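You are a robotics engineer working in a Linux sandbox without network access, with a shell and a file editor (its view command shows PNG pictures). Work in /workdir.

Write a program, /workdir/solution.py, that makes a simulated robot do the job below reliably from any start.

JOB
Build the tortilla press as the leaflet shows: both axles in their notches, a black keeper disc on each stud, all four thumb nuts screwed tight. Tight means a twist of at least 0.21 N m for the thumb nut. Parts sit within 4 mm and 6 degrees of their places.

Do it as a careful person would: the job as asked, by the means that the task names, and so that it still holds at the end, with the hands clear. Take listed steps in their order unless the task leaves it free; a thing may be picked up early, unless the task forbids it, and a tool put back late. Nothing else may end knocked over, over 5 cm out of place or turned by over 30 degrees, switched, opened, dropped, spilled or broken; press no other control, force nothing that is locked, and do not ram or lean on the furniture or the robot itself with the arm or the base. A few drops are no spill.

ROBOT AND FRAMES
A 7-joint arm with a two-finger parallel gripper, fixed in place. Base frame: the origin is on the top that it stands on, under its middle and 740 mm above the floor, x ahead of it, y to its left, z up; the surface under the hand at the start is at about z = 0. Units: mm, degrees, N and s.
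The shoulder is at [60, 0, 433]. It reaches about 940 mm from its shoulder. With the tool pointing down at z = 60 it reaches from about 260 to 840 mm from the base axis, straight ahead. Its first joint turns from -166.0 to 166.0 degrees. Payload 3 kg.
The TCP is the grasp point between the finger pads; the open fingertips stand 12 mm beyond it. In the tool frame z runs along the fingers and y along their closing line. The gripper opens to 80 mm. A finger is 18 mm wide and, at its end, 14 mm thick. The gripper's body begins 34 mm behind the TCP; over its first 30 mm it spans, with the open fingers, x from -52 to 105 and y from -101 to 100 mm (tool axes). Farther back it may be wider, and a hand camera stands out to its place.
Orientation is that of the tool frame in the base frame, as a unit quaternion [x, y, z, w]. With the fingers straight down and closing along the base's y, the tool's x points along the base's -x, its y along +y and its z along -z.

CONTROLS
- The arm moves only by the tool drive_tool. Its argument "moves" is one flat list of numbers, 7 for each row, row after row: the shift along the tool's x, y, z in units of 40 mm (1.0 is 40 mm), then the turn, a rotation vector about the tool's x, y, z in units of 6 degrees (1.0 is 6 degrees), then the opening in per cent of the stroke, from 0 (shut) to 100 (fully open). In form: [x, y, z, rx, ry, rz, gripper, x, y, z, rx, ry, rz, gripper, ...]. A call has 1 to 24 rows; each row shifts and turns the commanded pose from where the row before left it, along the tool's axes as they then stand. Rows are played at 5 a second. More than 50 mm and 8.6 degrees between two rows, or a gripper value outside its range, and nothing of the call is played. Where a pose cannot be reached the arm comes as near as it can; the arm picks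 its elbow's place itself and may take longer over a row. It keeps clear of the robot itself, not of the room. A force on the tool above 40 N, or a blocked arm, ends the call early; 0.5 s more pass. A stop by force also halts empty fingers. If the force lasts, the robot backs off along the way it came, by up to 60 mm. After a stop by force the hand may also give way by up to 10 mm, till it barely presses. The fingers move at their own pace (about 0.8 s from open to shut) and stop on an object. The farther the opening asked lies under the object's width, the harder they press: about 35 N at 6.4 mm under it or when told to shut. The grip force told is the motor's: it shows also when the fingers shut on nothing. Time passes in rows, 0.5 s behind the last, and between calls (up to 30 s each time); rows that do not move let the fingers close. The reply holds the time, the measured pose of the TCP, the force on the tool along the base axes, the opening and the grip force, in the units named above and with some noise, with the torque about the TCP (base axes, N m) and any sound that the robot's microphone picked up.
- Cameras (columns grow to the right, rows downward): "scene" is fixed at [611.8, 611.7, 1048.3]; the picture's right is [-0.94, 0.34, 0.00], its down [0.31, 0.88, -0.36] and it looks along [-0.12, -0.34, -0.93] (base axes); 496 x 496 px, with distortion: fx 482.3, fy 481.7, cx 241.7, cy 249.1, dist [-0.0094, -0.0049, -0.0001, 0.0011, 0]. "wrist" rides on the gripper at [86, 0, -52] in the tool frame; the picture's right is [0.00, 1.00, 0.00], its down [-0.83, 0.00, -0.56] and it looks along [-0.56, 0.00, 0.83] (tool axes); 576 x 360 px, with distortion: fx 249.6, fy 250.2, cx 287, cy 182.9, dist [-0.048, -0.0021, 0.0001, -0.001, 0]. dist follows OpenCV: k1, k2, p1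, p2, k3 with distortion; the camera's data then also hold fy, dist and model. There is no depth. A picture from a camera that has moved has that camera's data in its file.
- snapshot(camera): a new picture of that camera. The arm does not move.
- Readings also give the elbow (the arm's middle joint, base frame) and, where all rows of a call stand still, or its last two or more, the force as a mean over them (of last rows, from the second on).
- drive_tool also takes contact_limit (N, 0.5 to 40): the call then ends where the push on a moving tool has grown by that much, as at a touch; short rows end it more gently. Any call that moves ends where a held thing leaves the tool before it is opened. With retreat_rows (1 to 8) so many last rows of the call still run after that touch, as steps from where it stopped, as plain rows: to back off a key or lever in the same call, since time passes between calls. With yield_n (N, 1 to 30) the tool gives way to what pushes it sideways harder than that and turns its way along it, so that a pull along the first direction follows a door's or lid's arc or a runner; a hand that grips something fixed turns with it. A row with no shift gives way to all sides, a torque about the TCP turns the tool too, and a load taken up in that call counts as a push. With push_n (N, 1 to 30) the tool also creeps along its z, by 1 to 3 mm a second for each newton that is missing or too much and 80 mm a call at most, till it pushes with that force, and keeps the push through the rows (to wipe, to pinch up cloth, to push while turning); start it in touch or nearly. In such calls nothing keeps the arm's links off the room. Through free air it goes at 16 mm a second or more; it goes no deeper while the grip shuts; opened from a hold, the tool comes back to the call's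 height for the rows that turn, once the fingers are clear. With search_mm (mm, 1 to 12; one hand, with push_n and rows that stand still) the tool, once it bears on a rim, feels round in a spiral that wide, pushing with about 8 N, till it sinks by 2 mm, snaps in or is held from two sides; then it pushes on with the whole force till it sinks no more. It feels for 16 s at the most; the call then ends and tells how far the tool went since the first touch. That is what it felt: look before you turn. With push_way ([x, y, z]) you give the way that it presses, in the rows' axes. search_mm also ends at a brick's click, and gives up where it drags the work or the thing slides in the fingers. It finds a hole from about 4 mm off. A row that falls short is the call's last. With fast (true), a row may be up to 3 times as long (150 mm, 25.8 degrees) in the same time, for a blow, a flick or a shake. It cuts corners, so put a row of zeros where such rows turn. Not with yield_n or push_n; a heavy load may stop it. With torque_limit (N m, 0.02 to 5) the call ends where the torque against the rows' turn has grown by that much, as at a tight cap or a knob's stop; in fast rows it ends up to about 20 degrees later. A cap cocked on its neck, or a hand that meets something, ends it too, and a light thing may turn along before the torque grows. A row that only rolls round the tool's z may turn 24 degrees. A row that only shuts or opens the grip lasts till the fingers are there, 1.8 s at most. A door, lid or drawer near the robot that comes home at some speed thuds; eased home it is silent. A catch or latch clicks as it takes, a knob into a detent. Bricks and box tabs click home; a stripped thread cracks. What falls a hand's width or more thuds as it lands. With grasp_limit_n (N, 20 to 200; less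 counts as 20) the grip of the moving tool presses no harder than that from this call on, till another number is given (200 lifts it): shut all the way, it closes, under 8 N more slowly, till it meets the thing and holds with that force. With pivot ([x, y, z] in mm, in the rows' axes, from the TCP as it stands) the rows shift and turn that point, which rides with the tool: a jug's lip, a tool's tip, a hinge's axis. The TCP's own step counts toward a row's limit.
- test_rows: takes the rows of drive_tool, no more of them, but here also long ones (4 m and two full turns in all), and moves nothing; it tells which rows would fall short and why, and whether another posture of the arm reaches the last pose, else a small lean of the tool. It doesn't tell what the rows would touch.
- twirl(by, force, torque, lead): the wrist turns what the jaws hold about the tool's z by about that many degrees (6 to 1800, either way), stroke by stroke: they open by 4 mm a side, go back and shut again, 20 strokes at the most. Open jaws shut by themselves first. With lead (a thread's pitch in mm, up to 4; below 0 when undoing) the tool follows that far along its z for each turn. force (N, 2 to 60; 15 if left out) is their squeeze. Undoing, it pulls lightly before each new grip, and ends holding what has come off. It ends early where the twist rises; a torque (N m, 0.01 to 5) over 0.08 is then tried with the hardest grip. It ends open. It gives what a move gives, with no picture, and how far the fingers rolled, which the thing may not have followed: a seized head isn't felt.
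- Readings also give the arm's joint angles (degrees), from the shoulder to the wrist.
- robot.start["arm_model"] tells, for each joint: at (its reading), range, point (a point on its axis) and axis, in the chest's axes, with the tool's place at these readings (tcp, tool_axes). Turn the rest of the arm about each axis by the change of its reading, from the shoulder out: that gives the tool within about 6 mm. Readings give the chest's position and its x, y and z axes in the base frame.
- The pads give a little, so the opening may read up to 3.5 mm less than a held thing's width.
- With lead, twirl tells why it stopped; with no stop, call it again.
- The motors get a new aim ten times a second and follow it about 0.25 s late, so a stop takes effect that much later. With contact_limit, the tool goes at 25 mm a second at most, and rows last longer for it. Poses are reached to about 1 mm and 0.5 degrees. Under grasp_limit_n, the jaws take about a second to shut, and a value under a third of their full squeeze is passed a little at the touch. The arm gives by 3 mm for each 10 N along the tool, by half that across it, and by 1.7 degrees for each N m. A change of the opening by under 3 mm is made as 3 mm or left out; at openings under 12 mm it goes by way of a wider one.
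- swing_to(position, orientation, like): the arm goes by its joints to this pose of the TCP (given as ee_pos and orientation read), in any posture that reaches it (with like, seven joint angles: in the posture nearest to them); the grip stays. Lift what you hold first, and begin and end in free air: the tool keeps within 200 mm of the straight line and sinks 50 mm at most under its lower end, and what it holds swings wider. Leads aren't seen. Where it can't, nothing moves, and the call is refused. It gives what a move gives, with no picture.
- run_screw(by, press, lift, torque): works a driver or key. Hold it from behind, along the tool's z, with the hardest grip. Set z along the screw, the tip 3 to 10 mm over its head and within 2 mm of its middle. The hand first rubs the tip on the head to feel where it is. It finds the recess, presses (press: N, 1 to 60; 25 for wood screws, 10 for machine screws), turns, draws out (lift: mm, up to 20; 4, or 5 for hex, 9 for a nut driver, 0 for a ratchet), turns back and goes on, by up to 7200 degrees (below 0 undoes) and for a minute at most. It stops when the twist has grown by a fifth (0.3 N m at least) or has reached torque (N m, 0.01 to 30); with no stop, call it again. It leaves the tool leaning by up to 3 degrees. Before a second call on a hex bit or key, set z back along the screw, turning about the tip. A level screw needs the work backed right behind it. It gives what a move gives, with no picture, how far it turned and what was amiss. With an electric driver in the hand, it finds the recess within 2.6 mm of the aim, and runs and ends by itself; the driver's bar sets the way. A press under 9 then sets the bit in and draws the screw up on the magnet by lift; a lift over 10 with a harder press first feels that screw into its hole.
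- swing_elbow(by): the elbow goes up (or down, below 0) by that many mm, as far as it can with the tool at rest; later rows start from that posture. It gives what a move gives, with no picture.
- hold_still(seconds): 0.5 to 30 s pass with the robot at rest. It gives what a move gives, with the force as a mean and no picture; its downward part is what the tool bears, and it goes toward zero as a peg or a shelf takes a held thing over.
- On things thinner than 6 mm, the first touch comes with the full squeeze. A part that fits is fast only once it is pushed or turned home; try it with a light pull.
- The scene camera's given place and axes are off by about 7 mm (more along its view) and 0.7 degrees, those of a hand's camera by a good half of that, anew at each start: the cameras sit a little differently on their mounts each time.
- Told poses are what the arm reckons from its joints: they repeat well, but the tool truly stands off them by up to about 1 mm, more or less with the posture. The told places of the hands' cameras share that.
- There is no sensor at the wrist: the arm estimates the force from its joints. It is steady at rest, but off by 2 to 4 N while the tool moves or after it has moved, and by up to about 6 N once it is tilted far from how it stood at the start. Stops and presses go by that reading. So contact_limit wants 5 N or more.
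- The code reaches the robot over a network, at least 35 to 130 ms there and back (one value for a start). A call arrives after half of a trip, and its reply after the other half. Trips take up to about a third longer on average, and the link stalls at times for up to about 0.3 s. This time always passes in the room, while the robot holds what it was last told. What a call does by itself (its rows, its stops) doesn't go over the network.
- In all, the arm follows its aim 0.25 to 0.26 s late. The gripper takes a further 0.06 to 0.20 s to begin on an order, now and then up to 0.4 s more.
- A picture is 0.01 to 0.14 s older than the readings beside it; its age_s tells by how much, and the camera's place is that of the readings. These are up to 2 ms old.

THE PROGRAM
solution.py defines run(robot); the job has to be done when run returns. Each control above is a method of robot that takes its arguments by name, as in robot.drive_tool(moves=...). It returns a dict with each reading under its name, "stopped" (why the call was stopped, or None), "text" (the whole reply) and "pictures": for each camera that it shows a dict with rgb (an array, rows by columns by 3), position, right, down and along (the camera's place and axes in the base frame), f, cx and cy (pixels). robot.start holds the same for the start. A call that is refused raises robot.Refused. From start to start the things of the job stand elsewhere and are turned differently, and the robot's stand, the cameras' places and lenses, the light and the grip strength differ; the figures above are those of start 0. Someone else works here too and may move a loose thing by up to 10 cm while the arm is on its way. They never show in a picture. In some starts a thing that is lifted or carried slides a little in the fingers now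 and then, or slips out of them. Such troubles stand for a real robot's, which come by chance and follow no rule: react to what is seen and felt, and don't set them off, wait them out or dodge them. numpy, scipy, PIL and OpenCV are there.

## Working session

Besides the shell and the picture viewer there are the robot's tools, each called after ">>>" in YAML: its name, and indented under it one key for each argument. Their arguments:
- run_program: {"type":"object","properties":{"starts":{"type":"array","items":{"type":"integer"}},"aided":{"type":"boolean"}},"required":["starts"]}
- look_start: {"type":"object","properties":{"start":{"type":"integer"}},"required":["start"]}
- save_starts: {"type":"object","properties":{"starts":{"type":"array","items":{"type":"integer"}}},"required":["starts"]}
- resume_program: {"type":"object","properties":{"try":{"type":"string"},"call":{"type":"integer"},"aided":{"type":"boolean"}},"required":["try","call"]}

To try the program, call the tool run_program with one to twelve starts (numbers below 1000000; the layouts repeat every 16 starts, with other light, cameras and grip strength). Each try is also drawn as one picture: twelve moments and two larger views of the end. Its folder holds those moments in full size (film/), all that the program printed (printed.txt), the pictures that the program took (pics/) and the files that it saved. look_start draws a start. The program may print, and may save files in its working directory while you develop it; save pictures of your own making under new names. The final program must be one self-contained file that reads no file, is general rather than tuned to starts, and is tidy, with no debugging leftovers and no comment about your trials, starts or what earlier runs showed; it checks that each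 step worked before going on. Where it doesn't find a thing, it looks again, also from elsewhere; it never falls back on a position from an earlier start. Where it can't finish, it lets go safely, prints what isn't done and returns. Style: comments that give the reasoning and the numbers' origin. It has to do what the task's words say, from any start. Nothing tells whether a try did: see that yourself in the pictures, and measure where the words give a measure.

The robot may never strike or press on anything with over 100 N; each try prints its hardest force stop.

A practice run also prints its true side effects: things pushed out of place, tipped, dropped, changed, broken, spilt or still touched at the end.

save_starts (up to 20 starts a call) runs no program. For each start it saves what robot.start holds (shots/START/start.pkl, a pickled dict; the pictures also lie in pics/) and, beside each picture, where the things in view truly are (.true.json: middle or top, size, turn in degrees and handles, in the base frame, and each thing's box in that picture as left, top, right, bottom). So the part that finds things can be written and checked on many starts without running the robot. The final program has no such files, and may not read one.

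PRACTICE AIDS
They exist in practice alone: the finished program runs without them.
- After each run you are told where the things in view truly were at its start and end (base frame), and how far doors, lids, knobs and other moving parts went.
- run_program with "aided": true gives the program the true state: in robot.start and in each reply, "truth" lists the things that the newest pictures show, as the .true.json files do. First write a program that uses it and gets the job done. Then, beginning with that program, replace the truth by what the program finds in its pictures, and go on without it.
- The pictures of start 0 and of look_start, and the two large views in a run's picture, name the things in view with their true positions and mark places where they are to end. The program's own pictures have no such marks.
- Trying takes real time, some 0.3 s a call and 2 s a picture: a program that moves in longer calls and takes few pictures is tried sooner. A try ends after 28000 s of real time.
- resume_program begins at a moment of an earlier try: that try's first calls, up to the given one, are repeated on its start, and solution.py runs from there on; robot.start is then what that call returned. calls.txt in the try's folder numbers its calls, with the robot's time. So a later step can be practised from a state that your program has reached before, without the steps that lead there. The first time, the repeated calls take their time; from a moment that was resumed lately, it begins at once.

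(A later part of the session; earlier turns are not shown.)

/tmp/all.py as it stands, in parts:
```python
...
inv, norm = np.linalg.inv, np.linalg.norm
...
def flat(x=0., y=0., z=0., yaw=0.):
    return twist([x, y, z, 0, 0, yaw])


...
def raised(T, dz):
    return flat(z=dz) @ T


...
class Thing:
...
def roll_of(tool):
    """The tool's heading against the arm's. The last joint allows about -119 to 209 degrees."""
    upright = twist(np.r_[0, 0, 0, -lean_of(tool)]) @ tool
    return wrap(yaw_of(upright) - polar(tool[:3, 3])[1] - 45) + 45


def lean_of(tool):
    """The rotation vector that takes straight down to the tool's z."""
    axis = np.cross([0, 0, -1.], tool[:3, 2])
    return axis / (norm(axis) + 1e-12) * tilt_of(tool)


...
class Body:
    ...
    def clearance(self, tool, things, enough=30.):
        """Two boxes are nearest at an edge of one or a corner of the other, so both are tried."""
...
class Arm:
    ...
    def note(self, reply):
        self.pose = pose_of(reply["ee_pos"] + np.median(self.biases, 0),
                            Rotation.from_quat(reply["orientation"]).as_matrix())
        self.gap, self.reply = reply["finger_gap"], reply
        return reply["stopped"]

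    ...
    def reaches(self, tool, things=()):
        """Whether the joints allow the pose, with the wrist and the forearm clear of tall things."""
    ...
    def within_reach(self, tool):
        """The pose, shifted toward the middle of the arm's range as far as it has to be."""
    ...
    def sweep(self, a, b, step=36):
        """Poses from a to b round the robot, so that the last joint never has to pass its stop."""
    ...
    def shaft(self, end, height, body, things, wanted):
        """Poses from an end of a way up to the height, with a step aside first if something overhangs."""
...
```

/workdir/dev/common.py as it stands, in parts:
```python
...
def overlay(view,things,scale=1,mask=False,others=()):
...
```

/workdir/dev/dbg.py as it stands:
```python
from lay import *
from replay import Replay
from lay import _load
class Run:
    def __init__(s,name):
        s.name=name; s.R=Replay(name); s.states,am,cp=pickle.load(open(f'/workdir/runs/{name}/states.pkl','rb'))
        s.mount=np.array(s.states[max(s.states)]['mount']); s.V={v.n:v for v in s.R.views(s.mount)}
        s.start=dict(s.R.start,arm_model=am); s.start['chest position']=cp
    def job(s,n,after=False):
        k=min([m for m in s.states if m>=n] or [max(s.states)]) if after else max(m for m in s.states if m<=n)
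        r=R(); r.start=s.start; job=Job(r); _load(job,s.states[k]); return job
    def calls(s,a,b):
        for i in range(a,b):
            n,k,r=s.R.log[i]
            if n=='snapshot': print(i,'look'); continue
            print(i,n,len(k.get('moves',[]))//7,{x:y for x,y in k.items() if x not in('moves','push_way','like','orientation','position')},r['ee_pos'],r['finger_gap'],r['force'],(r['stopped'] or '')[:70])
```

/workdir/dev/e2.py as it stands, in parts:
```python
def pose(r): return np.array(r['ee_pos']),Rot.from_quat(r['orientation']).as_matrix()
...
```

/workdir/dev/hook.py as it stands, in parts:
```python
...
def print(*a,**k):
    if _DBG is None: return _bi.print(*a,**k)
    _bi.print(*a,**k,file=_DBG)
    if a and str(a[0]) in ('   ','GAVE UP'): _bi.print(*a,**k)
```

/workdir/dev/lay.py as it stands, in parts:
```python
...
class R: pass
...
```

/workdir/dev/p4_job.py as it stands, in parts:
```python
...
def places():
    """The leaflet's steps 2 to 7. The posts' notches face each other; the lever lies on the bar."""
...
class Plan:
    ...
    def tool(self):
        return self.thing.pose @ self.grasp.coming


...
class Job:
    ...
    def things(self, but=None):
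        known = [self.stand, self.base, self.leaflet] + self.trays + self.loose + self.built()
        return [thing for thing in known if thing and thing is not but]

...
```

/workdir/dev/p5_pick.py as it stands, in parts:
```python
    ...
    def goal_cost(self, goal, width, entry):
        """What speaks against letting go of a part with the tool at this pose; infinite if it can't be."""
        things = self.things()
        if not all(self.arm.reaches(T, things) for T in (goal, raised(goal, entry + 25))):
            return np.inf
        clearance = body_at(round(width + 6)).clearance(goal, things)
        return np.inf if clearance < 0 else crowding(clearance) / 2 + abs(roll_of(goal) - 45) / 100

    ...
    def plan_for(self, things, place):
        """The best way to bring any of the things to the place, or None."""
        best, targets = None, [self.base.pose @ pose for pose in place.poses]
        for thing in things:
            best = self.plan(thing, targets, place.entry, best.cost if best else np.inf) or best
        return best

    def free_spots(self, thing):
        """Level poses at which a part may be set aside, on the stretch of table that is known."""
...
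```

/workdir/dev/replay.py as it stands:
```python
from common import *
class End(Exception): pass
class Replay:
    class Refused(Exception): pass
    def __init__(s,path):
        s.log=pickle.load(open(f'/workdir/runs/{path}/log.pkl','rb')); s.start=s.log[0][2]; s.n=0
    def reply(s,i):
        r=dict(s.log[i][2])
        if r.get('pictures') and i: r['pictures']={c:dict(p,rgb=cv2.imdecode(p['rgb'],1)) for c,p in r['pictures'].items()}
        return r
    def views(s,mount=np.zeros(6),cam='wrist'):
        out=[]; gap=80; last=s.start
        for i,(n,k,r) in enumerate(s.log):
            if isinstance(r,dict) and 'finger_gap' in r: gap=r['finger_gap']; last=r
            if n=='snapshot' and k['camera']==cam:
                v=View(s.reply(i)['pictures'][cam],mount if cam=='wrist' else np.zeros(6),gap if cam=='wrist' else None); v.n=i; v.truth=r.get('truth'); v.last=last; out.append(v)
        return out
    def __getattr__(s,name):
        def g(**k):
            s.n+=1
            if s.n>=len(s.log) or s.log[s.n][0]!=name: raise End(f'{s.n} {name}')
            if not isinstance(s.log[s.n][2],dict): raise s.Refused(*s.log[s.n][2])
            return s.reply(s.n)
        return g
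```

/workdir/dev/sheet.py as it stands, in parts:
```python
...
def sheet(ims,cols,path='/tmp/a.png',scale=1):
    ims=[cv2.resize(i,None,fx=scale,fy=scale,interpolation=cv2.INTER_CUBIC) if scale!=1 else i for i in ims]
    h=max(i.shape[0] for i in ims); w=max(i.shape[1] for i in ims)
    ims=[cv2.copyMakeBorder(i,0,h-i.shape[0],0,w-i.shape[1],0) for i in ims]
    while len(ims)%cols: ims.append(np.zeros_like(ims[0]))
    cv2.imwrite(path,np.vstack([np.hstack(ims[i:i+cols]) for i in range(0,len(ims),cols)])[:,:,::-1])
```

>>> run_program:
  starts: [16,19,20,22,23,24,25,26,27,28,29,30]

```text
start 16: the program ran to its end; ended at 1527 s after 533 calls; force stops 0; side effects: none; picture: runs/020_start16/film.png
truly, at the start (base frame, mm): press base middle [525.0, 264.0, 59.0], turned -178.0 degrees; hinge yoke middle [825.0, 145.0, 17.0], turned -89.0 degrees; top plate middle [822.0, 305.0, 26.0], turned -179.0 degrees; lever post middle [314.0, 144.0, 36.0], turned -180.0 degrees; lever post middle [312.0, 275.0, 36.0], turned -66.0 degrees; press lever middle [120.0, 278.0, 15.0], turned -90.0 degrees; keeper disc middle [589.0, 125.0, 5.0], turned -22.0 degrees; keeper disc middle [236.0, 254.0, 9.0], turned 7.0 degrees; keeper disc middle [539.0, 431.0, 5.0], turned -152.0 degrees; keeper disc middle [250.0, 318.0, 9.0], turned 180.0 degrees; thumb nut middle [277.0, 397.0, 12.0], turned 47.0 degrees; thumb nut middle [195.0, 344.0, 12.0], turned 160.0 degrees; thumb nut middle [182.0, 462.0, 8.0], turned -38.0 degrees; thumb nut middle [180.0, 281.0, 12.0], turned 180.0 degrees; tortilla press leaflet middle [514.0, -19.0, 133.0], turned 179.0 degrees; small parts tray middle [220.0, 276.0, 5.0], turned -180.0 degrees
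truly, at the end (base frame, mm): press base middle [522.0, 263.0, 59.0], turned -179.0 degrees; hinge yoke middle [626.0, 266.0, 49.0], turned 1.0 degrees; top plate middle [539.0, 265.0, 58.0], turned -179.0 degrees; lever post middle [419.0, 223.0, 64.0], turned -179.0 degrees; lever post middle [417.0, 297.0, 64.0], turned 1.0 degrees; press lever middle [514.0, 264.0, 91.0], turned -178.0 degrees; keeper disc middle [628.0, 200.0, 66.0], turned 160.0 degrees; keeper disc middle [419.0, 217.0, 100.0], turned 100.0 degrees; keeper disc middle [624.0, 332.0, 66.0], turned 0.0 degrees; keeper disc middle [417.0, 304.0, 100.0], turned -61.0 degrees; thumb nut middle [625.0, 331.0, 78.0], turned 24.0 degrees; thumb nut middle [420.0, 216.0, 112.0], turned -148.0 degrees; thumb nut middle [417.0, 304.0, 112.0], turned -61.0 degrees; thumb nut middle [628.0, 199.0, 78.0], turned 7.0 degrees; tortilla press leaflet middle [514.0, -19.0, 133.0], turned 179.0 degrees; small parts tray middle [220.0, 276.0, 5.0], turned -180.0 degrees
    the lever does not sit in its place
    the disc slipped out of the fingers

start 19: the program ran to its end; ended at 1441 s after 498 calls; force stops 0; side effects: none; picture: runs/020_start19/film.png
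truly, at the start (base frame, mm): press base middle [536.0, 328.0, 59.0], turned 180.0 degrees; hinge yoke middle [836.0, 209.0, 17.0], turned -89.0 degrees; top plate middle [834.0, 369.0, 26.0], turned -179.0 degrees; lever post middle [579.0, 191.0, 32.0], turned 146.0 degrees; lever post middle [235.0, 241.0, 36.0], turned -83.0 degrees; press lever middle [118.0, 325.0, 15.0], turned -90.0 degrees; keeper disc middle [296.0, 506.0, 5.0], turned -154.0 degrees; keeper disc middle [248.0, 294.0, 9.0], turned -180.0 degrees; keeper disc middle [342.0, 439.0, 9.0], turned -4.0 degrees; keeper disc middle [248.0, 366.0, 9.0], turned -180.0 degrees; thumb nut middle [405.0, 485.0, 8.0], turned 7.0 degrees; thumb nut middle [500.0, 486.0, 8.0], turned -76.0 degrees; thumb nut middle [151.0, 493.0, 9.0], turned 120.0 degrees; thumb nut middle [178.0, 328.0, 12.0], turned -180.0 degrees; tortilla press leaflet middle [472.0, 21.0, 133.0], turned -173.0 degrees; small parts tray middle [218.0, 323.0, 5.0], turned -180.0 degrees
truly, at the end (base frame, mm): press base middle [535.0, 327.0, 59.0], turned 179.0 degrees; hinge yoke middle [638.0, 326.0, 49.0], turned -1.0 degrees; top plate middle [552.0, 328.0, 58.0], turned 179.0 degrees; lever post middle [430.0, 292.0, 64.0], turned 179.0 degrees; lever post middle [431.0, 365.0, 64.0], turned -1.0 degrees; press lever middle [526.0, 328.0, 91.0], turned 180.0 degrees; keeper disc middle [640.0, 393.0, 66.0], turned -155.0 degrees; keeper disc middle [431.0, 372.0, 100.0], turned -90.0 degrees; keeper disc middle [431.0, 285.0, 100.0], turned -124.0 degrees; keeper disc middle [638.0, 261.0, 66.0], turned -120.0 degrees; thumb nut middle [431.0, 372.0, 112.0], turned 106.0 degrees; thumb nut middle [638.0, 260.0, 78.0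], turned 38.0 degrees; thumb nut middle [430.0, 284.0, 112.0], turned 80.0 degrees; thumb nut middle [639.0, 392.0, 78.0], turned -156.0 degrees; tortilla press leaflet middle [472.0, 21.0, 133.0], turned -173.0 degrees; small parts tray middle [218.0, 323.0, 5.0], turned -180.0 degrees
    the plate slipped out of the fingers
    the lever does not sit in its place

start 20: the program ran to its end; ended at 260 s after 126 calls; force stops 0; side effects: tp post0 is still touched; picture: runs/020_start20/film.png
truly, at the start (base frame, mm): press base middle [485.0, 335.0, 59.0], turned -179.0 degrees; hinge yoke middle [790.0, 211.0, 17.0], turned -90.0 degrees; top plate middle [790.0, 371.0, 26.0], turned 180.0 degrees; lever post middle [277.0, 105.0, 32.0], turned -44.0 degrees; lever post middle [246.0, 204.0, 36.0], turned 128.0 degrees; press lever middle [70.0, 328.0, 15.0], turned -90.0 degrees; keeper disc middle [276.0, 326.0, 9.0], turned -149.0 degrees; keeper disc middle [192.0, 304.0, 9.0], turned 127.0 degrees; keeper disc middle [427.0, 180.0, 5.0], turned 82.0 degrees; keeper disc middle [200.0, 368.0, 9.0], turned 180.0 degrees; thumb nut middle [341.0, 270.0, 8.0], turned 2.0 degrees; thumb nut middle [192.0, 473.0, 12.0], turned -160.0 degrees; thumb nut middle [246.0, 512.0, 8.0], turned -85.0 degrees; thumb nut middle [130.0, 331.0, 12.0], turned 180.0 degrees; tortilla press leaflet middle [531.0, 34.0, 133.0], turned 179.0 degrees
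truly, at the end (base frame, mm): press base middle [485.0, 335.0, 59.0], turned -179.0 degrees; hinge yoke middle [588.0, 338.0, 49.0], turned 1.0 degrees; top plate middle [501.0, 336.0, 58.0], turned -179.0 degrees; lever post middle [396.0, 159.0, 255.0], turned -35.0 degrees; lever post middle [380.0, 370.0, 64.0], turned 0.0 degrees; press lever middle [70.0, 328.0, 15.0], turned -90.0 degrees; keeper disc middle [276.0, 326.0, 9.0], turned -149.0 degrees; keeper disc middle [192.0, 304.0, 9.0], turned 128.0 degrees; keeper disc middle [427.0, 180.0, 5.0], turned 82.0 degrees; keeper disc middle [200.0, 368.0, 9.0], turned -180.0 degrees; thumb nut middle [341.0, 270.0, 8.0], turned 2.0 degrees; thumb nut middle [192.0, 473.0, 12.0], turned -160.0 degrees; thumb nut middle [246.0, 512.0, 8.0], turned -85.0 degrees; thumb nut middle [130.0, 331.0, 12.0], turned -180.0 degrees; tortilla press leaflet middle [543.0, 28.0, 133.0], turned 180.0 degrees; small parts tray middle [170.0, 326.0, 5.0], turned -180.0 degrees
    there is no clear way for the arm
    there is no clear way for the arm
    there is no clear way for the arm
    there is no clear way for the arm
    there is no clear way for the arm
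    there is no clear way for the arm
    there is no clear way for the arm
    there is no clear way for the arm
    there is no clear way for the arm
    there is no clear way for the arm
    there is no clear way for the arm
    there is no clear way for the arm
    there is no clear way for the arm
    there is no clear way for the arm
GAVE UP the lever post 2 could not be put in place
    there is no clear way for the arm
    there is no clear way for the arm
    there is no clear way for the arm
    there is no clear way for the arm
GAVE UP ['lever post 2', 'press lever', 'keeper disc on short stud 1', 'keeper disc on short stud 2', 'keeper disc on tall stud 1', 'keeper disc on tall stud 2', 'thumb nut on short stud 1', 'thumb nut on short stud 2', 'thumb nut on tall stud 1', 'thumb nut on tall stud 2']

start 22: the program ran to its end; ended at 251 s after 121 calls; force stops 0; side effects: none; picture: runs/020_start22/film.png
truly, at the start (base frame, mm): press base middle [480.0, 314.0, 59.0], turned -174.0 degrees; hinge yoke middle [798.0, 207.0, 17.0], turned -88.0 degrees; top plate middle [814.0, 371.0, 26.0], turned -122.0 degrees; lever post middle [226.0, 438.0, 36.0], turned 22.0 degrees; lever post middle [254.0, 271.0, 36.0], turned -8.0 degrees; press lever middle [70.0, 328.0, 15.0], turned -90.0 degrees; keeper disc middle [371.0, 474.0, 5.0], turned -23.0 degrees; keeper disc middle [200.0, 296.0, 9.0], turned 180.0 degrees; keeper disc middle [146.0, 418.0, 9.0], turned -176.0 degrees; keeper disc middle [200.0, 368.0, 9.0], turned 180.0 degrees; thumb nut middle [194.0, 217.0, 12.0], turned 129.0 degrees; thumb nut middle [433.0, 490.0, 8.0], turned 80.0 degrees; thumb nut middle [234.0, 515.0, 8.0], turned 6.0 degrees; thumb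 nut middle [130.0, 331.0, 12.0], turned 180.0 degrees; tortilla press leaflet middle [495.0, 5.0, 133.0], turned -174.0 degrees; small parts tray middle [170.0, 326.0, 5.0], turned -180.0 degrees
truly, at the end (base frame, mm): press base middle [480.0, 314.0, 59.0], turned -174.0 degrees; hinge yoke middle [583.0, 324.0, 49.0], turned 6.0 degrees; top plate middle [498.0, 314.0, 58.0], turned -175.0 degrees; lever post middle [226.0, 438.0, 36.0], turned 22.0 degrees; lever post middle [373.0, 340.0, 64.0], turned 6.0 degrees; press lever middle [70.0, 328.0, 15.0], turned -90.0 degrees; keeper disc middle [371.0, 474.0, 5.0], turned -23.0 degrees; keeper disc middle [200.0, 296.0, 9.0], turned -180.0 degrees; keeper disc middle [146.0, 418.0, 9.0], turned -176.0 degrees; keeper disc middle [200.0, 368.0, 9.0], turned -180.0 degrees; thumb nut middle [194.0, 217.0, 12.0], turned 129.0 degrees; thumb nut middle [433.0, 490.0, 8.0], turned 80.0 degrees; thumb nut middle [234.0, 515.0, 8.0], turned 6.0 degrees; thumb nut middle [130.0, 331.0, 12.0], turned -180.0 degrees; small parts tray middle [170.0, 326.0, 5.0], turned -180.0 degrees; tortilla press leaflet middle [495.0, 5.0, 133.0], turned -174.0 degrees
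    there is no clear way for the arm
    there is no clear way for the arm
    there is no clear way for the arm
    there is no clear way for the arm
    there is no clear way for the arm
    there is no clear way for the arm
    there is no clear way for the arm
    there is no clear way for the arm
    there is no clear way for the arm
    there is no clear way for the arm
    there is no clear way for the arm
    there is no clear way for the arm
    there is no clear way for the arm
    there is no clear way for the arm
GAVE UP the lever post 2 could not be put in place
GAVE UP ['lever post 2', 'press lever', 'keeper disc on short stud 1', 'keeper disc on short stud 2', 'keeper disc on tall stud 1', 'keeper disc on tall stud 2', 'thumb nut on short stud 1', 'thumb nut on short stud 2', 'thumb nut on tall stud 1', 'thumb nut on tall stud 2']

start 23: the program ran to its end; ended at 243 s after 112 calls; force stops 0; side effects: none; picture: runs/020_start23/film.png
truly, at the start (base frame, mm): press base middle [376.0, -430.0, 59.0], turned 90.0 degrees; hinge yoke middle [272.0, -729.0, 17.0], turned 174.0 degrees; top plate middle [428.0, -747.0, 26.0], turned 169.0 degrees; lever post middle [242.0, -215.0, 36.0], turned -114.0 degrees; lever post middle [334.0, -248.0, 36.0], turned -73.0 degrees; press lever middle [367.0, -24.0, 15.0], turned -179.0 degrees; keeper disc middle [562.0, -260.0, 5.0], turned 6.0 degrees; keeper disc middle [336.0, -154.0, 9.0], turned 91.0 degrees; keeper disc middle [531.0, -387.0, 5.0], turned 45.0 degrees; keeper disc middle [408.0, -154.0, 9.0], turned 91.0 degrees; thumb nut middle [239.0, -409.0, 8.0], turned 146.0 degrees; thumb nut middle [551.0, -482.0, 8.0], turned 81.0 degrees; thumb nut middle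 [549.0, -120.0, 8.0], turned -155.0 degrees; thumb nut middle [371.0, -84.0, 12.0], turned 91.0 degrees; tortilla press leaflet middle [90.0, -389.0, 133.0], turned 90.0 degrees
truly, at the end (base frame, mm): press base middle [376.0, -430.0, 59.0], turned 90.0 degrees; hinge yoke middle [376.0, -533.0, 49.0], turned 90.0 degrees; top plate middle [375.0, -447.0, 58.0], turned 90.0 degrees; lever post middle [242.0, -215.0, 36.0], turned -114.0 degrees; lever post middle [412.0, -326.0, 64.0], turned -90.0 degrees; press lever middle [367.0, -24.0, 15.0], turned -179.0 degrees; keeper disc middle [562.0, -260.0, 5.0], turned 6.0 degrees; keeper disc middle [336.0, -154.0, 9.0], turned 91.0 degrees; keeper disc middle [531.0, -387.0, 5.0], turned 45.0 degrees; keeper disc middle [408.0, -154.0, 9.0], turned 91.0 degrees; thumb nut middle [239.0, -409.0, 8.0], turned 146.0 degrees; thumb nut middle [551.0, -482.0, 8.0], turned 81.0 degrees; thumb nut middle [549.0, -120.0, 8.0], turned -155.0 degrees; thumb nut middle [371.0, -84.0, 12.0], turned 91.0 degrees
    there is no clear way for the arm
    there is no clear way for the arm
    there is no clear way for the arm
    there is no clear way for the arm
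    there is no clear way for the arm
    there is no clear way for the arm
    there is no clear way for the arm
    there is no clear way for the arm
    there is no clear way for the arm
    there is no clear way for the arm
    there is no clear way for the arm
    there is no clear way for the arm
    there is no clear way for the arm
    there is no clear way for the arm
GAVE UP the lever post 2 could not be put in place
GAVE UP ['lever post 2', 'press lever', 'keeper disc on short stud 1', 'keeper disc on short stud 2', 'keeper disc on tall stud 1', 'keeper disc on tall stud 2', 'thumb nut on short stud 1', 'thumb nut on short stud 2', 'thumb nut on tall stud 1', 'thumb nut on tall stud 2']

start 24: the program ran to its end; ended at 1443 s after 435 calls; force stops 0; side effects: none; picture: runs/020_start24/film.png
truly, at the start (base frame, mm): press base middle [519.0, 334.0, 59.0], turned 86.0 degrees; hinge yoke middle [780.0, 190.0, 17.0], turned 96.0 degrees; top plate middle [802.0, 365.0, 26.0], turned 180.0 degrees; lever post middle [375.0, 425.0, 32.0], turned 40.0 degrees; lever post middle [222.0, 220.0, 36.0], turned -26.0 degrees; press lever middle [70.0, 328.0, 15.0], turned -90.0 degrees; keeper disc middle [365.0, 315.0, 5.0], turned 122.0 degrees; keeper disc middle [200.0, 296.0, 9.0], turned 180.0 degrees; keeper disc middle [281.0, 324.0, 9.0], turned -150.0 degrees; keeper disc middle [200.0, 368.0, 9.0], turned 180.0 degrees; thumb nut middle [-42.0, 406.0, 8.0], turned 153.0 degrees; thumb nut middle [400.0, 515.0, 8.0], turned 109.0 degrees; thumb nut middle [179.0, 507.0, 8.0], turned 52.0 degrees; thumb nut middle [130.0, 331.0, 12.0], turned 180.0 degrees; small parts tray middle [170.0, 326.0, 5.0], turned -180.0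 degrees
truly, at the end (base frame, mm): press base middle [518.0, 333.0, 59.0], turned 85.0 degrees; hinge yoke middle [509.0, 230.0, 49.0], turned 85.0 degrees; top plate middle [517.0, 316.0, 58.0], turned 85.0 degrees; lever post middle [563.0, 433.0, 64.0], turned -95.0 degrees; lever post middle [490.0, 439.0, 64.0], turned 85.0 degrees; press lever middle [518.0, 341.0, 91.0], turned 86.0 degrees; keeper disc middle [444.0, 235.0, 66.0], turned 117.0 degrees; keeper disc middle [570.0, 433.0, 100.0], turned 161.0 degrees; keeper disc middle [575.0, 225.0, 66.0], turned -154.0 degrees; keeper disc middle [483.0, 440.0, 100.0], turned -4.0 degrees; thumb nut middle [443.0, 235.0, 78.0], turned -162.0 degrees; thumb nut middle [571.0, 433.0, 112.0], turned 167.0 degrees; thumb nut middle [483.0, 440.0, 112.0], turned 20.0 degrees; thumb nut middle [575.0, 224.0, 78.0], turned 179.0 degrees; small parts tray middle [170.0, 326.0, 5.0], turned 180.0 degrees; large parts tray middle [802.0, 320.0, 5.0], turned 180.0 degrees
    the yoke is not where it was

start 25: the program ran to its end; ended at 1474 s after 460 calls; force stops 0; side effects: none; picture: runs/020_start25/film.png
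truly, at the start (base frame, mm): press base middle [519.0, 273.0, 59.0], turned -179.0 degrees; hinge yoke middle [887.0, 168.0, 17.0], turned 64.0 degrees; top plate middle [834.0, 313.0, 26.0], turned 176.0 degrees; lever post middle [553.0, 442.0, 32.0], turned 96.0 degrees; lever post middle [25.0, 403.0, 32.0], turned 136.0 degrees; press lever middle [120.0, 278.0, 15.0], turned -90.0 degrees; keeper disc middle [297.0, 175.0, 9.0], turned -30.0 degrees; keeper disc middle [250.0, 246.0, 9.0], turned 180.0 degrees; keeper disc middle [343.0, 307.0, 9.0], turned -33.0 degrees; keeper disc middle [250.0, 318.0, 9.0], turned 180.0 degrees; thumb nut middle [315.0, 419.0, 12.0], turned 126.0 degrees; thumb nut middle [437.0, 407.0, 8.0], turned -52.0 degrees; thumb nut middle [245.0, 463.0, 8.0], turned 135.0 degrees; thumb nut middle [197.0, 297.0, 12.0], turned 173.0 degrees; tortilla press leaflet middle [501.0, -38.0, 133.0], turned -177.0 degrees; small parts tray middle [220.0, 276.0, 5.0], turned -180.0 degrees
truly, at the end (base frame, mm): press base middle [518.0, 273.0, 59.0], turned -179.0 degrees; hinge yoke middle [621.0, 274.0, 49.0], turned 1.0 degrees; top plate middle [535.0, 273.0, 58.0], turned -179.0 degrees; lever post middle [415.0, 234.0, 64.0], turned -179.0 degrees; lever post middle [414.0, 308.0, 64.0], turned 1.0 degrees; press lever middle [511.0, 273.0, 91.0], turned -179.0 degrees; keeper disc middle [414.0, 316.0, 100.0], turned 61.0 degrees; keeper disc middle [623.0, 209.0, 66.0], turned -165.0 degrees; keeper disc middle [416.0, 227.0, 100.0], turned -60.0 degrees; keeper disc middle [621.0, 341.0, 66.0], turned -89.0 degrees; thumb nut middle [415.0, 227.0, 112.0], turned 177.0 degrees; thumb nut middle [414.0, 315.0, 112.0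], turned -93.0 degrees; thumb nut middle [623.0, 208.0, 78.0], turned 80.0 degrees; thumb nut middle [621.0, 340.0, 78.0], turned -151.0 degrees; tortilla press leaflet middle [501.0, -38.0, 133.0], turned -177.0 degrees; small parts tray middle [220.0, 276.0, 5.0], turned 180.0 degrees
    the disc is held so that it can't be put in place
    the disc is not where it was
    the disc is not where it was

start 26: the program ran to its end; ended at 185 s after 85 calls; force stops 0; side effects: tp yoke is still touched; picture: runs/020_start26/film.png
truly, at the start (base frame, mm): press base middle [537.0, 394.0, 59.0], turned 176.0 degrees; hinge yoke middle [854.0, 252.0, 17.0], turned -91.0 degrees; top plate middle [801.0, 386.0, 26.0], turned 88.0 degrees; lever post middle [334.0, 437.0, 36.0], turned -92.0 degrees; lever post middle [280.0, 162.0, 32.0], turned 87.0 degrees; press lever middle [120.0, 378.0, 15.0], turned -90.0 degrees; keeper disc middle [228.0, 513.0, 9.0], turned 81.0 degrees; keeper disc middle [271.0, 343.0, 9.0], turned 86.0 degrees; keeper disc middle [557.0, 247.0, 5.0], turned -47.0 degrees; keeper disc middle [250.0, 418.0, 9.0], turned 180.0 degrees; thumb nut middle [465.0, 244.0, 8.0], turned 147.0 degrees; thumb nut middle [277.0, 570.0, 8.0], turned -83.0 degrees; thumb nut middle [459.0, 533.0, 8.0], turned 151.0 degrees; thumb nut middle [195.0, 409.0, 12.0], turned -175.0 degrees; tortilla press leaflet middle [537.0, 78.0, 133.0], turned -180.0 degrees
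truly, at the end (base frame, mm): press base middle [537.0, 394.0, 59.0], turned 176.0 degrees; hinge yoke middle [641.0, 388.0, 254.0], turned 176.0 degrees; top plate middle [801.0, 386.0, 26.0], turned 88.0 degrees; lever post middle [334.0, 437.0, 36.0], turned -92.0 degrees; lever post middle [280.0, 162.0, 32.0], turned 87.0 degrees; press lever middle [120.0, 378.0, 15.0], turned -90.0 degrees; keeper disc middle [228.0, 513.0, 9.0], turned 81.0 degrees; keeper disc middle [271.0, 343.0, 9.0], turned 86.0 degrees; keeper disc middle [557.0, 247.0, 5.0], turned -47.0 degrees; keeper disc middle [250.0, 418.0, 9.0], turned 180.0 degrees; thumb nut middle [465.0, 244.0, 8.0], turned 147.0 degrees; thumb nut middle [277.0, 570.0, 8.0], turned -83.0 degrees; thumb nut middle [459.0, 533.0, 8.0], turned 151.0 degrees; thumb nut middle [195.0, 409.0, 12.0], turned -175.0 degrees; large parts tray middle [856.0, 367.0, 5.0], turned 179.0 degrees; tortilla press leaflet middle [537.0, 78.0, 133.0], turned -180.0 degrees
    it can't be seen how the yoke lies in the fingers
    there is no room to put the yoke down
    there is no room to put the yoke down
    there is no room to put the yoke down
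    there is no room to put the yoke down
    there is no room to put the yoke down
    there is no room to put the yoke down
    there is no room to put the yoke down
    there is no room to put the yoke down
    there is no room to put the yoke down
    there is no room to put the yoke down
    there is no room to put the yoke down
    there is no room to put the yoke down
    there is no room to put the yoke down
GAVE UP the hinge yoke could not be put in place
    there is no room to put the yoke down
    there is no room to put the yoke down
    there is no room to put the yoke down
    there is no room to put the yoke down
GAVE UP ['hinge yoke', 'top plate', 'lever post 1', 'lever post 2', 'press lever', 'keeper disc on short stud 1', 'keeper disc on short stud 2', 'keeper disc on tall stud 1', 'keeper disc on tall stud 2', 'thumb nut on short stud 1', 'thumb nut on short stud 2', 'thumb nut on tall stud 1', 'thumb nut on tall stud 2']

start 27: the program ran to its end; ended at 195 s after 92 calls; force stops 0; side effects: tp yoke is still touched; picture: runs/020_start27/film.png
truly, at the start (base frame, mm): press base middle [480.0, 376.0, 59.0], turned 180.0 degrees; hinge yoke middle [768.0, 257.0, 17.0], turned -91.0 degrees; top plate middle [801.0, 426.0, 26.0], turned -174.0 degrees; lever post middle [368.0, 530.0, 32.0], turned -78.0 degrees; lever post middle [282.0, 289.0, 36.0], turned 35.0 degrees; press lever middle [70.0, 378.0, 15.0], turned -90.0 degrees; keeper disc middle [407.0, 241.0, 5.0], turned -126.0 degrees; keeper disc middle [196.0, 330.0, 9.0], turned -60.0 degrees; keeper disc middle [68.0, 561.0, 5.0], turned -177.0 degrees; keeper disc middle [219.0, 420.0, 9.0], turned 107.0 degrees; thumb nut middle [526.0, 503.0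, 8.0], turned 133.0 degrees; thumb nut middle [432.0, 532.0, 8.0], turned 61.0 degrees; thumb nut middle [282.0, 230.0, 12.0], turned -173.0 degrees; thumb nut middle [138.0, 406.0, 12.0], turned 153.0 degrees; tortilla press leaflet middle [501.0, 88.0, 133.0], turned 179.0 degrees; large parts tray middle [806.0, 381.0, 5.0], turned -174.0 degrees
truly, at the end (base frame, mm): press base middle [480.0, 376.0, 59.0], turned 180.0 degrees; hinge yoke middle [585.0, 375.0, 273.0], turned -1.0 degrees; top plate middle [801.0, 426.0, 26.0], turned -174.0 degrees; lever post middle [368.0, 530.0, 32.0], turned -78.0 degrees; lever post middle [282.0, 289.0, 36.0], turned 35.0 degrees; press lever middle [70.0, 378.0, 15.0], turned -90.0 degrees; keeper disc middle [155.0, 468.0, 9.0], turned -127.0 degrees; keeper disc middle [196.0, 330.0, 9.0], turned -60.0 degrees; keeper disc middle [68.0, 561.0, 5.0], turned -177.0 degrees; keeper disc middle [219.0, 420.0, 9.0], turned 107.0 degrees; thumb nut middle [526.0, 503.0, 8.0], turned 133.0 degrees; thumb nut middle [432.0, 532.0, 8.0], turned 61.0 degrees; thumb nut middle [282.0, 230.0, 12.0], turned -173.0 degrees; thumb nut middle [138.0, 406.0, 12.0], turned 152.0 degrees; tortilla press leaflet middle [501.0, 88.0, 133.0], turned 179.0 degrees; large parts tray middle [806.0, 381.0, 5.0], turned -174.0 degrees
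    it can't be seen how the yoke lies in the fingers
    there is no room to put the yoke down
    there is no room to put the yoke down
    there is no room to put the yoke down
    there is no room to put the yoke down
    there is no room to put the yoke down
    there is no room to put the yoke down
    there is no room to put the yoke down
    there is no room to put the yoke down
    there is no room to put the yoke down
    there is no room to put the yoke down
    there is no room to put the yoke down
    there is no room to put the yoke down
    there is no room to put the yoke down
GAVE UP the hinge yoke could not be put in place
    there is no room to put the yoke down
    there is no room to put the yoke down
    there is no room to put the yoke down
    there is no room to put the yoke down
GAVE UP ['hinge yoke', 'top plate', 'lever post 1', 'lever post 2', 'press lever', 'keeper disc on short stud 1', 'keeper disc on short stud 2', 'keeper disc on tall stud 1', 'keeper disc on tall stud 2', 'thumb nut on short stud 1', 'thumb nut on short stud 2', 'thumb nut on tall stud 1', 'thumb nut on tall stud 2']

start 28: the program ran to its end; ended at 1517 s after 488 calls; force stops 0; side effects: none; picture: runs/020_start28/film.png
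truly, at the start (base frame, mm): press base middle [493.0, 332.0, 59.0], turned -179.0 degrees; hinge yoke middle [517.0, 186.0, 13.0], turned -103.0 degrees; top plate middle [825.0, 357.0, 26.0], turned 93.0 degrees; lever post middle [272.0, 217.0, 36.0], turned 38.0 degrees; lever post middle [-36.0, 274.0, 32.0], turned -95.0 degrees; press lever middle [70.0, 328.0, 15.0], turned -90.0 degrees; keeper disc middle [386.0, 185.0, 5.0], turned 27.0 degrees; keeper disc middle [200.0, 296.0, 9.0], turned -180.0 degrees; keeper disc middle [549.0, 472.0, 5.0], turned 70.0 degrees; keeper disc middle [212.0, 373.0, 9.0], turned -103.0 degrees; thumb nut middle [99.0, 520.0, 8.0], turned -91.0 degrees; thumb nut middle [436.0, 464.0, 8.0], turned 49.0 degrees; thumb nut middle [282.0, 409.0, 12.0], turned -6.0 degrees; thumb nut middle [130.0, 331.0, 12.0], turned 180.0 degrees; tortilla press leaflet middle [436.0, 28.0, 133.0], turned -180.0 degrees; small parts tray middle [170.0, 326.0, 5.0], turned -180.0 degrees
truly, at the end (base frame, mm): press base middle [491.0, 332.0, 59.0], turned -179.0 degrees; hinge yoke middle [594.0, 334.0, 49.0], turned 1.0 degrees; top plate middle [508.0, 333.0, 58.0], turned -178.0 degrees; lever post middle [386.0, 366.0, 64.0], turned 1.0 degrees; lever post middle [388.0, 293.0, 64.0], turned -179.0 degrees; press lever middle [483.0, 333.0, 91.0], turned -179.0 degrees; keeper disc middle [386.0, 374.0, 100.0], turned 59.0 degrees; keeper disc middle [593.0, 401.0, 66.0], turned -104.0 degrees; keeper disc middle [596.0, 268.0, 66.0], turned 80.0 degrees; keeper disc middle [389.0, 286.0, 100.0], turned -162.0 degrees; thumb nut middle [596.0, 268.0, 78.0], turned -114.0 degrees; thumb nut middle [388.0, 286.0, 112.0],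 turned 26.0 degrees; thumb nut middle [593.0, 400.0, 78.0], turned 40.0 degrees; thumb nut middle [386.0, 374.0, 112.0], turned -141.0 degrees; tortilla press leaflet middle [436.0, 28.0, 133.0], turned -180.0 degrees; small parts tray middle [170.0, 326.0, 5.0], turned 180.0 degrees
    from near by, the plate calls for another grasp
    the fingers did not get round the plate
    from near by, the plate calls for another grasp
    the plate slipped out of the fingers
    the disc slipped out of the fingers
    from near by, the disc calls for another grasp
    from near by, the disc calls for another grasp
    from near by, the disc calls for another grasp
    from near by, the disc calls for another grasp
    the nut slipped out of the fingers

start 29: the program crashed; ended at 225 s after 115 calls; force stops 0; side effects: tp post1 is still touched; picture: runs/020_start29/film.png
truly, at the start (base frame, mm): press base middle [431.0, 337.0, 59.0], turned -175.0 degrees; hinge yoke middle [792.0, 226.0, 17.0], turned -108.0 degrees; top plate middle [785.0, 362.0, 26.0], turned -178.0 degrees; lever post middle [234.0, 359.0, 36.0], turned -95.0 degrees; lever post middle [219.0, 438.0, 36.0], turned 119.0 degrees; press lever middle [19.0, 318.0, 15.0], turned -90.0 degrees; keeper disc middle [235.0, 237.0, 9.0], turned -37.0 degrees; keeper disc middle [150.0, 286.0, 9.0], turned -180.0 degrees; keeper disc middle [410.0, 481.0, 5.0], turned -124.0 degrees; keeper disc middle [149.0, 358.0, 9.0], turned -180.0 degrees; thumb nut middle [326.0, 493.0, 8.0], turned -33.0 degrees; thumb nut middle [420.0, 196.0, 8.0], turned 76.0 degrees; thumb nut middle [116.0, 455.0, 12.0], turned 168.0 degrees; thumb nut middle [79.0, 321.0, 12.0], turned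 -180.0 degrees; small parts tray middle [119.0, 316.0, 5.0], turned -180.0 degrees
truly, at the end (base frame, mm): press base middle [431.0, 337.0, 59.0], turned -175.0 degrees; hinge yoke middle [534.0, 345.0, 49.0], turned -175.0 degrees; top plate middle [448.0, 338.0, 58.0], turned -175.0 degrees; lever post middle [234.0, 359.0, 36.0], turned -95.0 degrees; lever post middle [326.0, 365.0, 149.0], turned 7.0 degrees; press lever middle [19.0, 318.0, 15.0], turned -90.0 degrees; keeper disc middle [235.0, 237.0, 9.0], turned -37.0 degrees; keeper disc middle [150.0, 286.0, 9.0], turned -180.0 degrees; keeper disc middle [410.0, 481.0, 5.0], turned -124.0 degrees; keeper disc middle [149.0, 358.0, 9.0], turned -180.0 degrees; thumb nut middle [326.0, 493.0, 8.0], turned -33.0 degrees; thumb nut middle [420.0, 196.0, 8.0], turned 76.0 degrees; thumb nut middle [116.0, 455.0, 12.0], turned 168.0 degrees; thumb nut middle [79.0, 321.0, 12.0], turned -180.0 degrees; small parts tray middle [119.0, 316.0, 5.0], turned -180.0 degrees; tortilla press leaflet middle [446.0, 7.0, 133.0], turned 172.0 degrees
Traceback (most recent call last):
  File "solution.py", line 1704, in run
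    try: job.build()
         ~~~~~~~~~^^
  File "solution.py", line 1639, in build
    self.persist(lambda: self.check(place) if place.thing else self.put(place), lambda: place.sits, 14)
    ~~~~~~~~~~~~^^^^^^^^^^^^^^^^^^^^^^^^^^^^^^^^^^^^^^^^^^^^^^^^^^^^^^^^^^^^^^^^^^^^^^^^^^^^^^^^^^^^^^^
  File "solution.py", line 1628, in persist
    action()
    ~~~~~~^^
  File "solution.py", line 1639, in <lambda>
    self.persist(lambda: self.check(place) if place.thing else self.put(place), lambda: place.sits, 14)
                                                               ~~~~~~~~^^^^^^^
  File "solution.py", line 1597, in put
    place.rise = self.insert(place)
                 ~~~~~~~~~~~^^^^^^^
  File "solution.py", line 1455, in insert
    print('  felt', arm.reply['stopped'][:60], untwist(inv(goal) @ arm.pose).round(1).tolist())  #D
                    ~~~~~~~~~~~~~~~~~~~~^^^^^
TypeError: 'NoneType' object is not subscriptable

start 30: the program crashed; ended at 921 s after 383 calls; force stops 1, the hardest at 40 N; side effects: tp post1 is still touched; picture: runs/020_start30/film.png
truly, at the start (base frame, mm): press base middle [627.0, -188.0, 59.0], turned -135.0 degrees; hinge yoke middle [717.0, -500.0, 17.0], turned -133.0 degrees; top plate middle [826.0, -382.0, 26.0], turned 137.0 degrees; lever post middle [306.0, -107.0, 36.0], turned 28.0 degrees; lever post middle [270.0, -35.0, 36.0], turned -135.0 degrees; press lever middle [274.0, 112.0, 15.0], turned -135.0 degrees; keeper disc middle [589.0, -5.0, 5.0], turned 168.0 degrees; keeper disc middle [344.0, -2.0, 9.0], turned 135.0 degrees; keeper disc middle [435.0, -147.0, 5.0], turned 89.0 degrees; keeper disc middle [409.0, 22.0, 9.0], turned -177.0 degrees; thumb nut middle [387.0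, -202.0, 8.0], turned 18.0 degrees; thumb nut middle [486.0, 40.0, 12.0], turned -54.0 degrees; thumb nut middle [508.0, 150.0, 8.0], turned -120.0 degrees; thumb nut middle [319.0, 72.0, 12.0], turned 135.0 degrees; small parts tray middle [344.0, 40.0, 5.0], turned 135.0 degrees
truly, at the end (base frame, mm): press base middle [627.0, -187.0, 59.0], turned -135.0 degrees; hinge yoke middle [700.0, -114.0, 49.0], turned -135.0 degrees; top plate middle [638.0, -174.0, 58.0], turned -135.0 degrees; lever post middle [527.0, -235.0, 64.0], turned 46.0 degrees; lever post middle [289.0, -61.0, 357.0], turned -138.0 degrees; press lever middle [274.0, 112.0, 15.0], turned -135.0 degrees; keeper disc middle [589.0, -5.0, 5.0], turned 168.0 degrees; keeper disc middle [344.0, -2.0, 9.0], turned 135.0 degrees; keeper disc middle [435.0, -147.0, 5.0], turned 89.0 degrees; keeper disc middle [409.0, 22.0, 9.0], turned -177.0 degrees; thumb nut middle [387.0, -202.0, 8.0], turned 18.0 degrees; thumb nut middle [486.0, 40.0, 12.0], turned -54.0 degrees; thumb nut middle [508.0, 150.0, 8.0], turned -120.0 degrees; thumb nut middle [319.0, 72.0, 12.0], turned 135.0 degrees; small parts tray middle [344.0, 40.0, 5.0], turned 135.0 degrees
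    from near by, the plate calls for another grasp
    the post slipped out of the fingers
    the post is not where it was
    the arm did not get there (stopped in row 7: the force on the tool passed its limit at 40 N (the readings are from after the stop); the commanded pose is now the measured one)
    there is no room for the fingers at the post
    the post is not where it was
    the post is not where it was
    the post slipped out of the fingers
    there is no clear way for the arm
    there is no clear way for the arm
    there is no clear way for the arm
    there is no clear way for the arm
    there is no clear way for the arm
    there is no clear way for the arm
    there is no clear way for the arm
GAVE UP the lever post 2 could not be put in place
    there is no clear way for the arm
    there is no clear way for the arm
    there is no clear way for the arm
    there is no clear way for the arm
Traceback (most recent call last):
  File "solution.py", line 1706, in run
    job.withdraw()
    ~~~~~~~~~~~~^^
  File "solution.py", line 1651, in withdraw
    arm.travel(arm.within_reach(raised(arm.pose, max(0, 280 - arm.pose[2, 3]))), self.things())
    ~~~~~~~~~~^^^^^^^^^^^^^^^^^^^^^^^^^^^^^^^^^^^^^^^^^^^^^^^^^^^^^^^^^^^^^^^^^^^^^^^^^^^^^^^^^
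  File "solution.py", line 881, in travel
    self.untangle(things)
    ~~~~~~~~~~~~~^^^^^^^^
  File "solution.py", line 874, in untangle
    self.note(self.robot.swing_to(position=top[:3, 3].tolist(), like=joints.tolist(),
              ~~~~~~~~~~~~~~~~~~~^^^^^^^^^^^^^^^^^^^^^^^^^^^^^^^^^^^^^^^^^^^^^^^^^^^^
  File "solution.py", line 1662, in g
    try: r=f(**k)
           ~^^^^^
Refused: it found no way there; nothing moved
```

```bash
cd /workdir/runs; for s in 26 27; do grep -v "no room" 020_start$s/debug.txt | grep -A7 "^hinge" | cut -c1-140; done; for s in 20 22 23; do grep -A4 "^lever post 2" 020_start$s/debug.txt | cut -c1-140; done; cd ../dev; cat > h1.py <<'E'
from dbg import *
ims=[]
for s in (26,27):
    U=Run(f'020_start{s}'); ns=[n for n,v in U.V.items() if 50<v.last['finger_gap']<55][:2]; job=U.job(ns[-1],True)
    for n in ns:
        v=U.V[n]; ims.append(overlay(v,[Thing('yoke',v.tool@job.arm.grip)],1.3,True))
sheet(ims,2)
E
python h1.py
```

```text
(no output)
```

View /tmp/a.png

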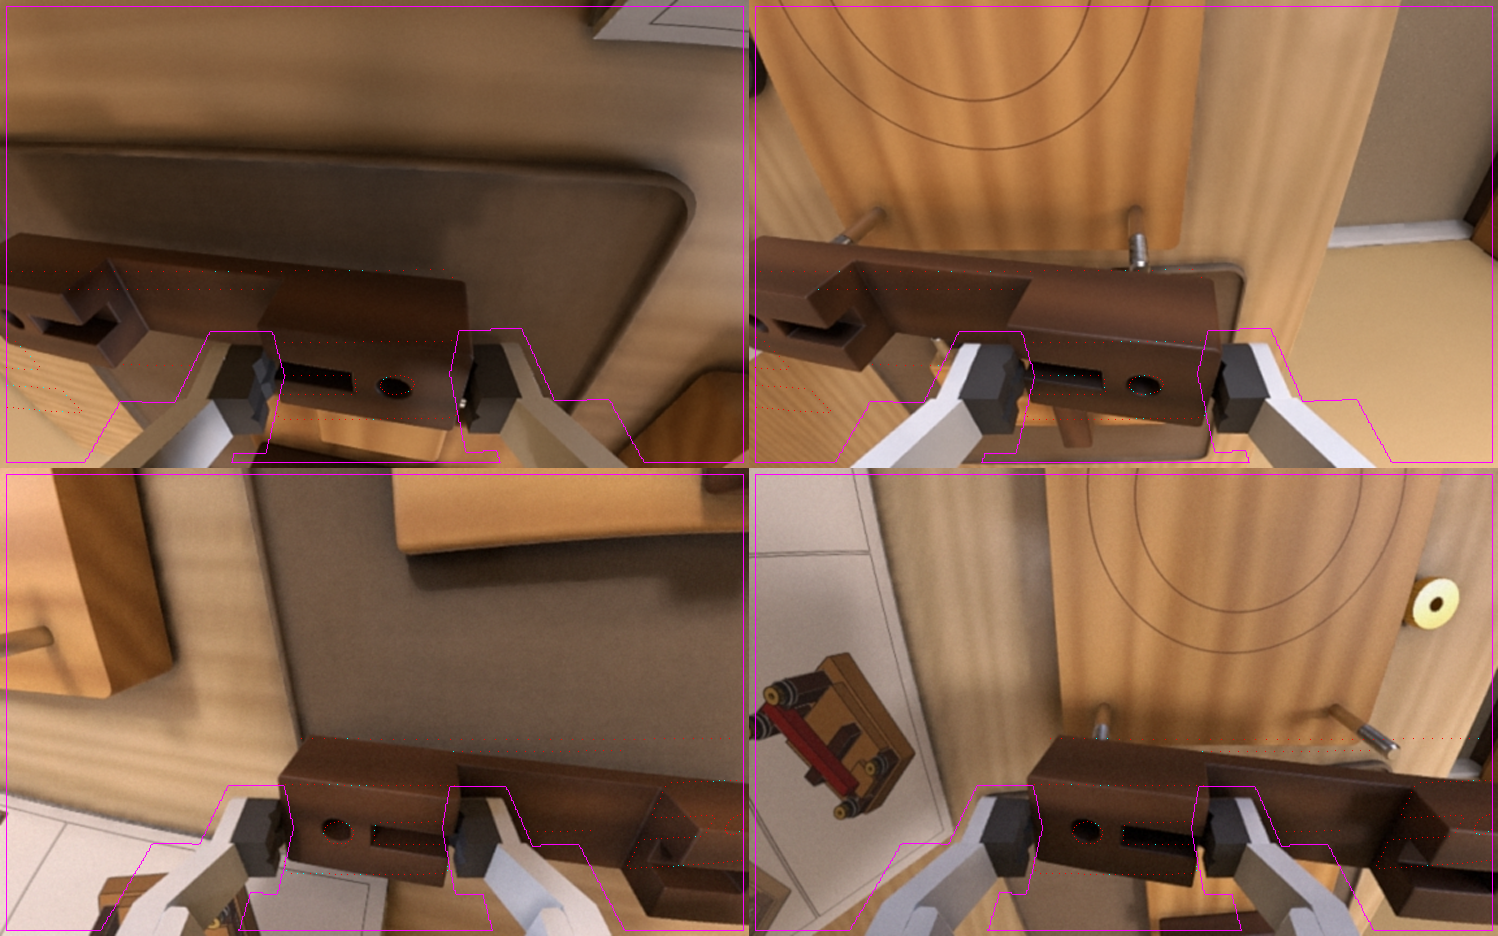

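```bash
cd /workdir/runs; for s in 25 26 27 28; do grep -v "no room" 020_start$s/debug.txt | grep -A6 "hinge yoke$" | grep -E "plan|gap|grip" | cut -c1-120; done; for s in 20 22 23; do grep -A3 "lever post 2$" 020_start$s/debug.txt | tail -3 | cut -c1-120; done; cd ../dev; cat > h2.py <<'E'
from dbg import *
for s in (20,22,23):
    U=Run(f'020_start{s}'); n=max(U.states); 
    ks=sorted(U.states); n=max(k for k in ks if k<len(U.R.log)-3); job=U.job(n); a=job.arm
    r=[x[2] for x in U.R.log[:n+1] if isinstance(x[2],dict) and 'ee_pos' in x[2]][-1]; a.note(r)
    print(s,n,'at',a.pose[:3,3],round(roll_of(a.pose)),lean_of(a.pose),np.round(r['joint angles']))
    if a.held: goal=raised(min([sp@inv(a.grip) for sp in job.free_spots(a.held)],key=lambda g:job.goal_cost(g,a.gap+2,0)),40)
    else:
        p=job.plan_for([t for t in job.loose if t.kind=='post'],job.places[3]); a.opening=p.opening; goal=a.within_reach(p.tool()@flat(z=-75))
    print(' goal',goal[:3,3],round(roll_of(goal)),lean_of(goal),a.reaches(goal))
    body=a.body(); T=job.things()
    for h in (max(a.pose[2,3],goal[2,3])+1,260,340):
        ends=[a.shaft(e,h,body,T,4) for e in (a.pose,goal)]
        if all(ends):
            ac=a.sweep(ends[0][-1],ends[1][-1]); print('  ',round(h),[(round(body.clearance(P,T)),int(a.reaches(P,T)),round(roll_of(P))) for P in ac if body.clearance(P,T)<4 or not a.reaches(P,T)][:4])
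        else: print('  ',round(h),[bool(e) for e in ends])
E
python h2.py
```

```text
[45]   plan yoke cost 14.1 open 63 [0.0, 58.0, 24.0, 0.0, -20.0, 0.0] [0.0, 0.0, 0.0]
  gap 52.8 32.4 [-0.1, -0.0, -0.3, 0.1, -0.1, 0.5]
  grip [-1.5, 0.1, 0.6, 0.0, 0.1, -0.3] 0.85 1 52.8
  grip [-0.0, -0.1, 0.0, 0.2, 0.4, 0.3] 0.79 1 52.8
[53]   plan yoke cost 11.9 open 67 [0.0, 58.0, 29.0, 0.0, 0.0, 0.0] [10.0, 0.0, 0.0]
  gap 53.5 32.0 [-0.0, -0.0, -0.5, -0.1, 0.4, 0.1]
  grip [0.9, -0.6, -0.1, -4.0, -2.8, 4.6] 0.27 36 53.5
  grip [0.2, -0.9, 0.7, -2.8, -0.5, 4.7] 0.42 36 53.2
[58]   plan yoke cost 14.3 open 67 [0.0, 58.0, 30.0, -16.0, 0.0, 179.0] [10.0, 0.0, -0.0]
  gap 53.4 34.4 [0.2, 0.6, -0.1, 0.3, 0.1, 0.0]
  grip [0.2, -0.7, 0.9, -0.2, 1.6, -0.3] 0.26 36 53.4
  grip [5.4, -0.5, -3.3, -1.0, 1.1, -0.5] 0.28 36 53.4
[39]   plan yoke cost 10.0 open 63 [0.0, 58.0, 23.0, -16.0, 0.0, 179.0] [0.0, -0.0, -0.0]
  gap 52.9 27.6 [-0.1, 0.2, 0.4, 0.1, -0.1, 0.4]
  grip [-0.2, 0.0, 0.5, -0.0, 0.1, -0.0] 0.80 1 52.9
  grip [0.7, 0.1, -0.3, -0.2, 0.3, -0.4] 0.85 1 52.9
[99]   plan post cost 21.0 open 61 [0.0, 0.0, 57.0, 0.0, -10.0, 0.0] [5.0, 0.0, -10.0]
  take [277.7, 105.0, -0.0] -43.9 score 0.86 last 0.83 tilt 0.0
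  gap 46.6 22.4 [0.4, 0.7, -1.1, 0.2, -0.0, -0.1]
[117]   plan post cost 5.8 open 44 [0.0, 2.0, 57.0, 0.0, 0.0, -90.0] [-5.0, 0.0, 0.0]
    there is no clear way for the arm
[117]   plan post cost 5.8 open 44 [0.0, 2.0, 57.0, 0.0, 0.0, -90.0] [-5.0, 0.0, 0.0]
[108]   plan post cost 5.7 open 44 [0.0, 2.0, 57.0, 0.0, 0.0, -90.0] [5.0, 0.0, 0.0]
  untangled [-42.0, -8.0, -1.0, 136.0, -0.0, 52.0, 48.0]
    there is no clear way for the arm
20 123 at [277.8 105.5  82.4] -60 [-11.1  -3.9  -0. ] [ 58.  28. -16. 173.  12. -16.  67.]
 goal [725.9 387.6 100.3] 60 [ 9.2 -2.7  0. ] True
   101 [False, True]
   260 [False, True]
   340 [False, True]
22 117 at [372.5 341.3 158.9] 48 [0.1 0.2 0. ] [ 11.  23.  31. 142. -32.  22. -25.]
 goal [219.5 436.6 135.7] 222 [ 1.8 -4.7  0. ] False
   160 [True, False]
   260 [True, False]
   340 [True, False]
23 108 at [ 412.8 -325.5  159.2] -48 [-0.2 -0.2 -0. ] [  0.  27. -37. 138.  40.  25.  19.]
 goal [ 241.  -222.   135.7] 207 [ 4.6 -2.   0. ] False
   160 [True, False]
   260 [True, False]
   340 [True, False]
```

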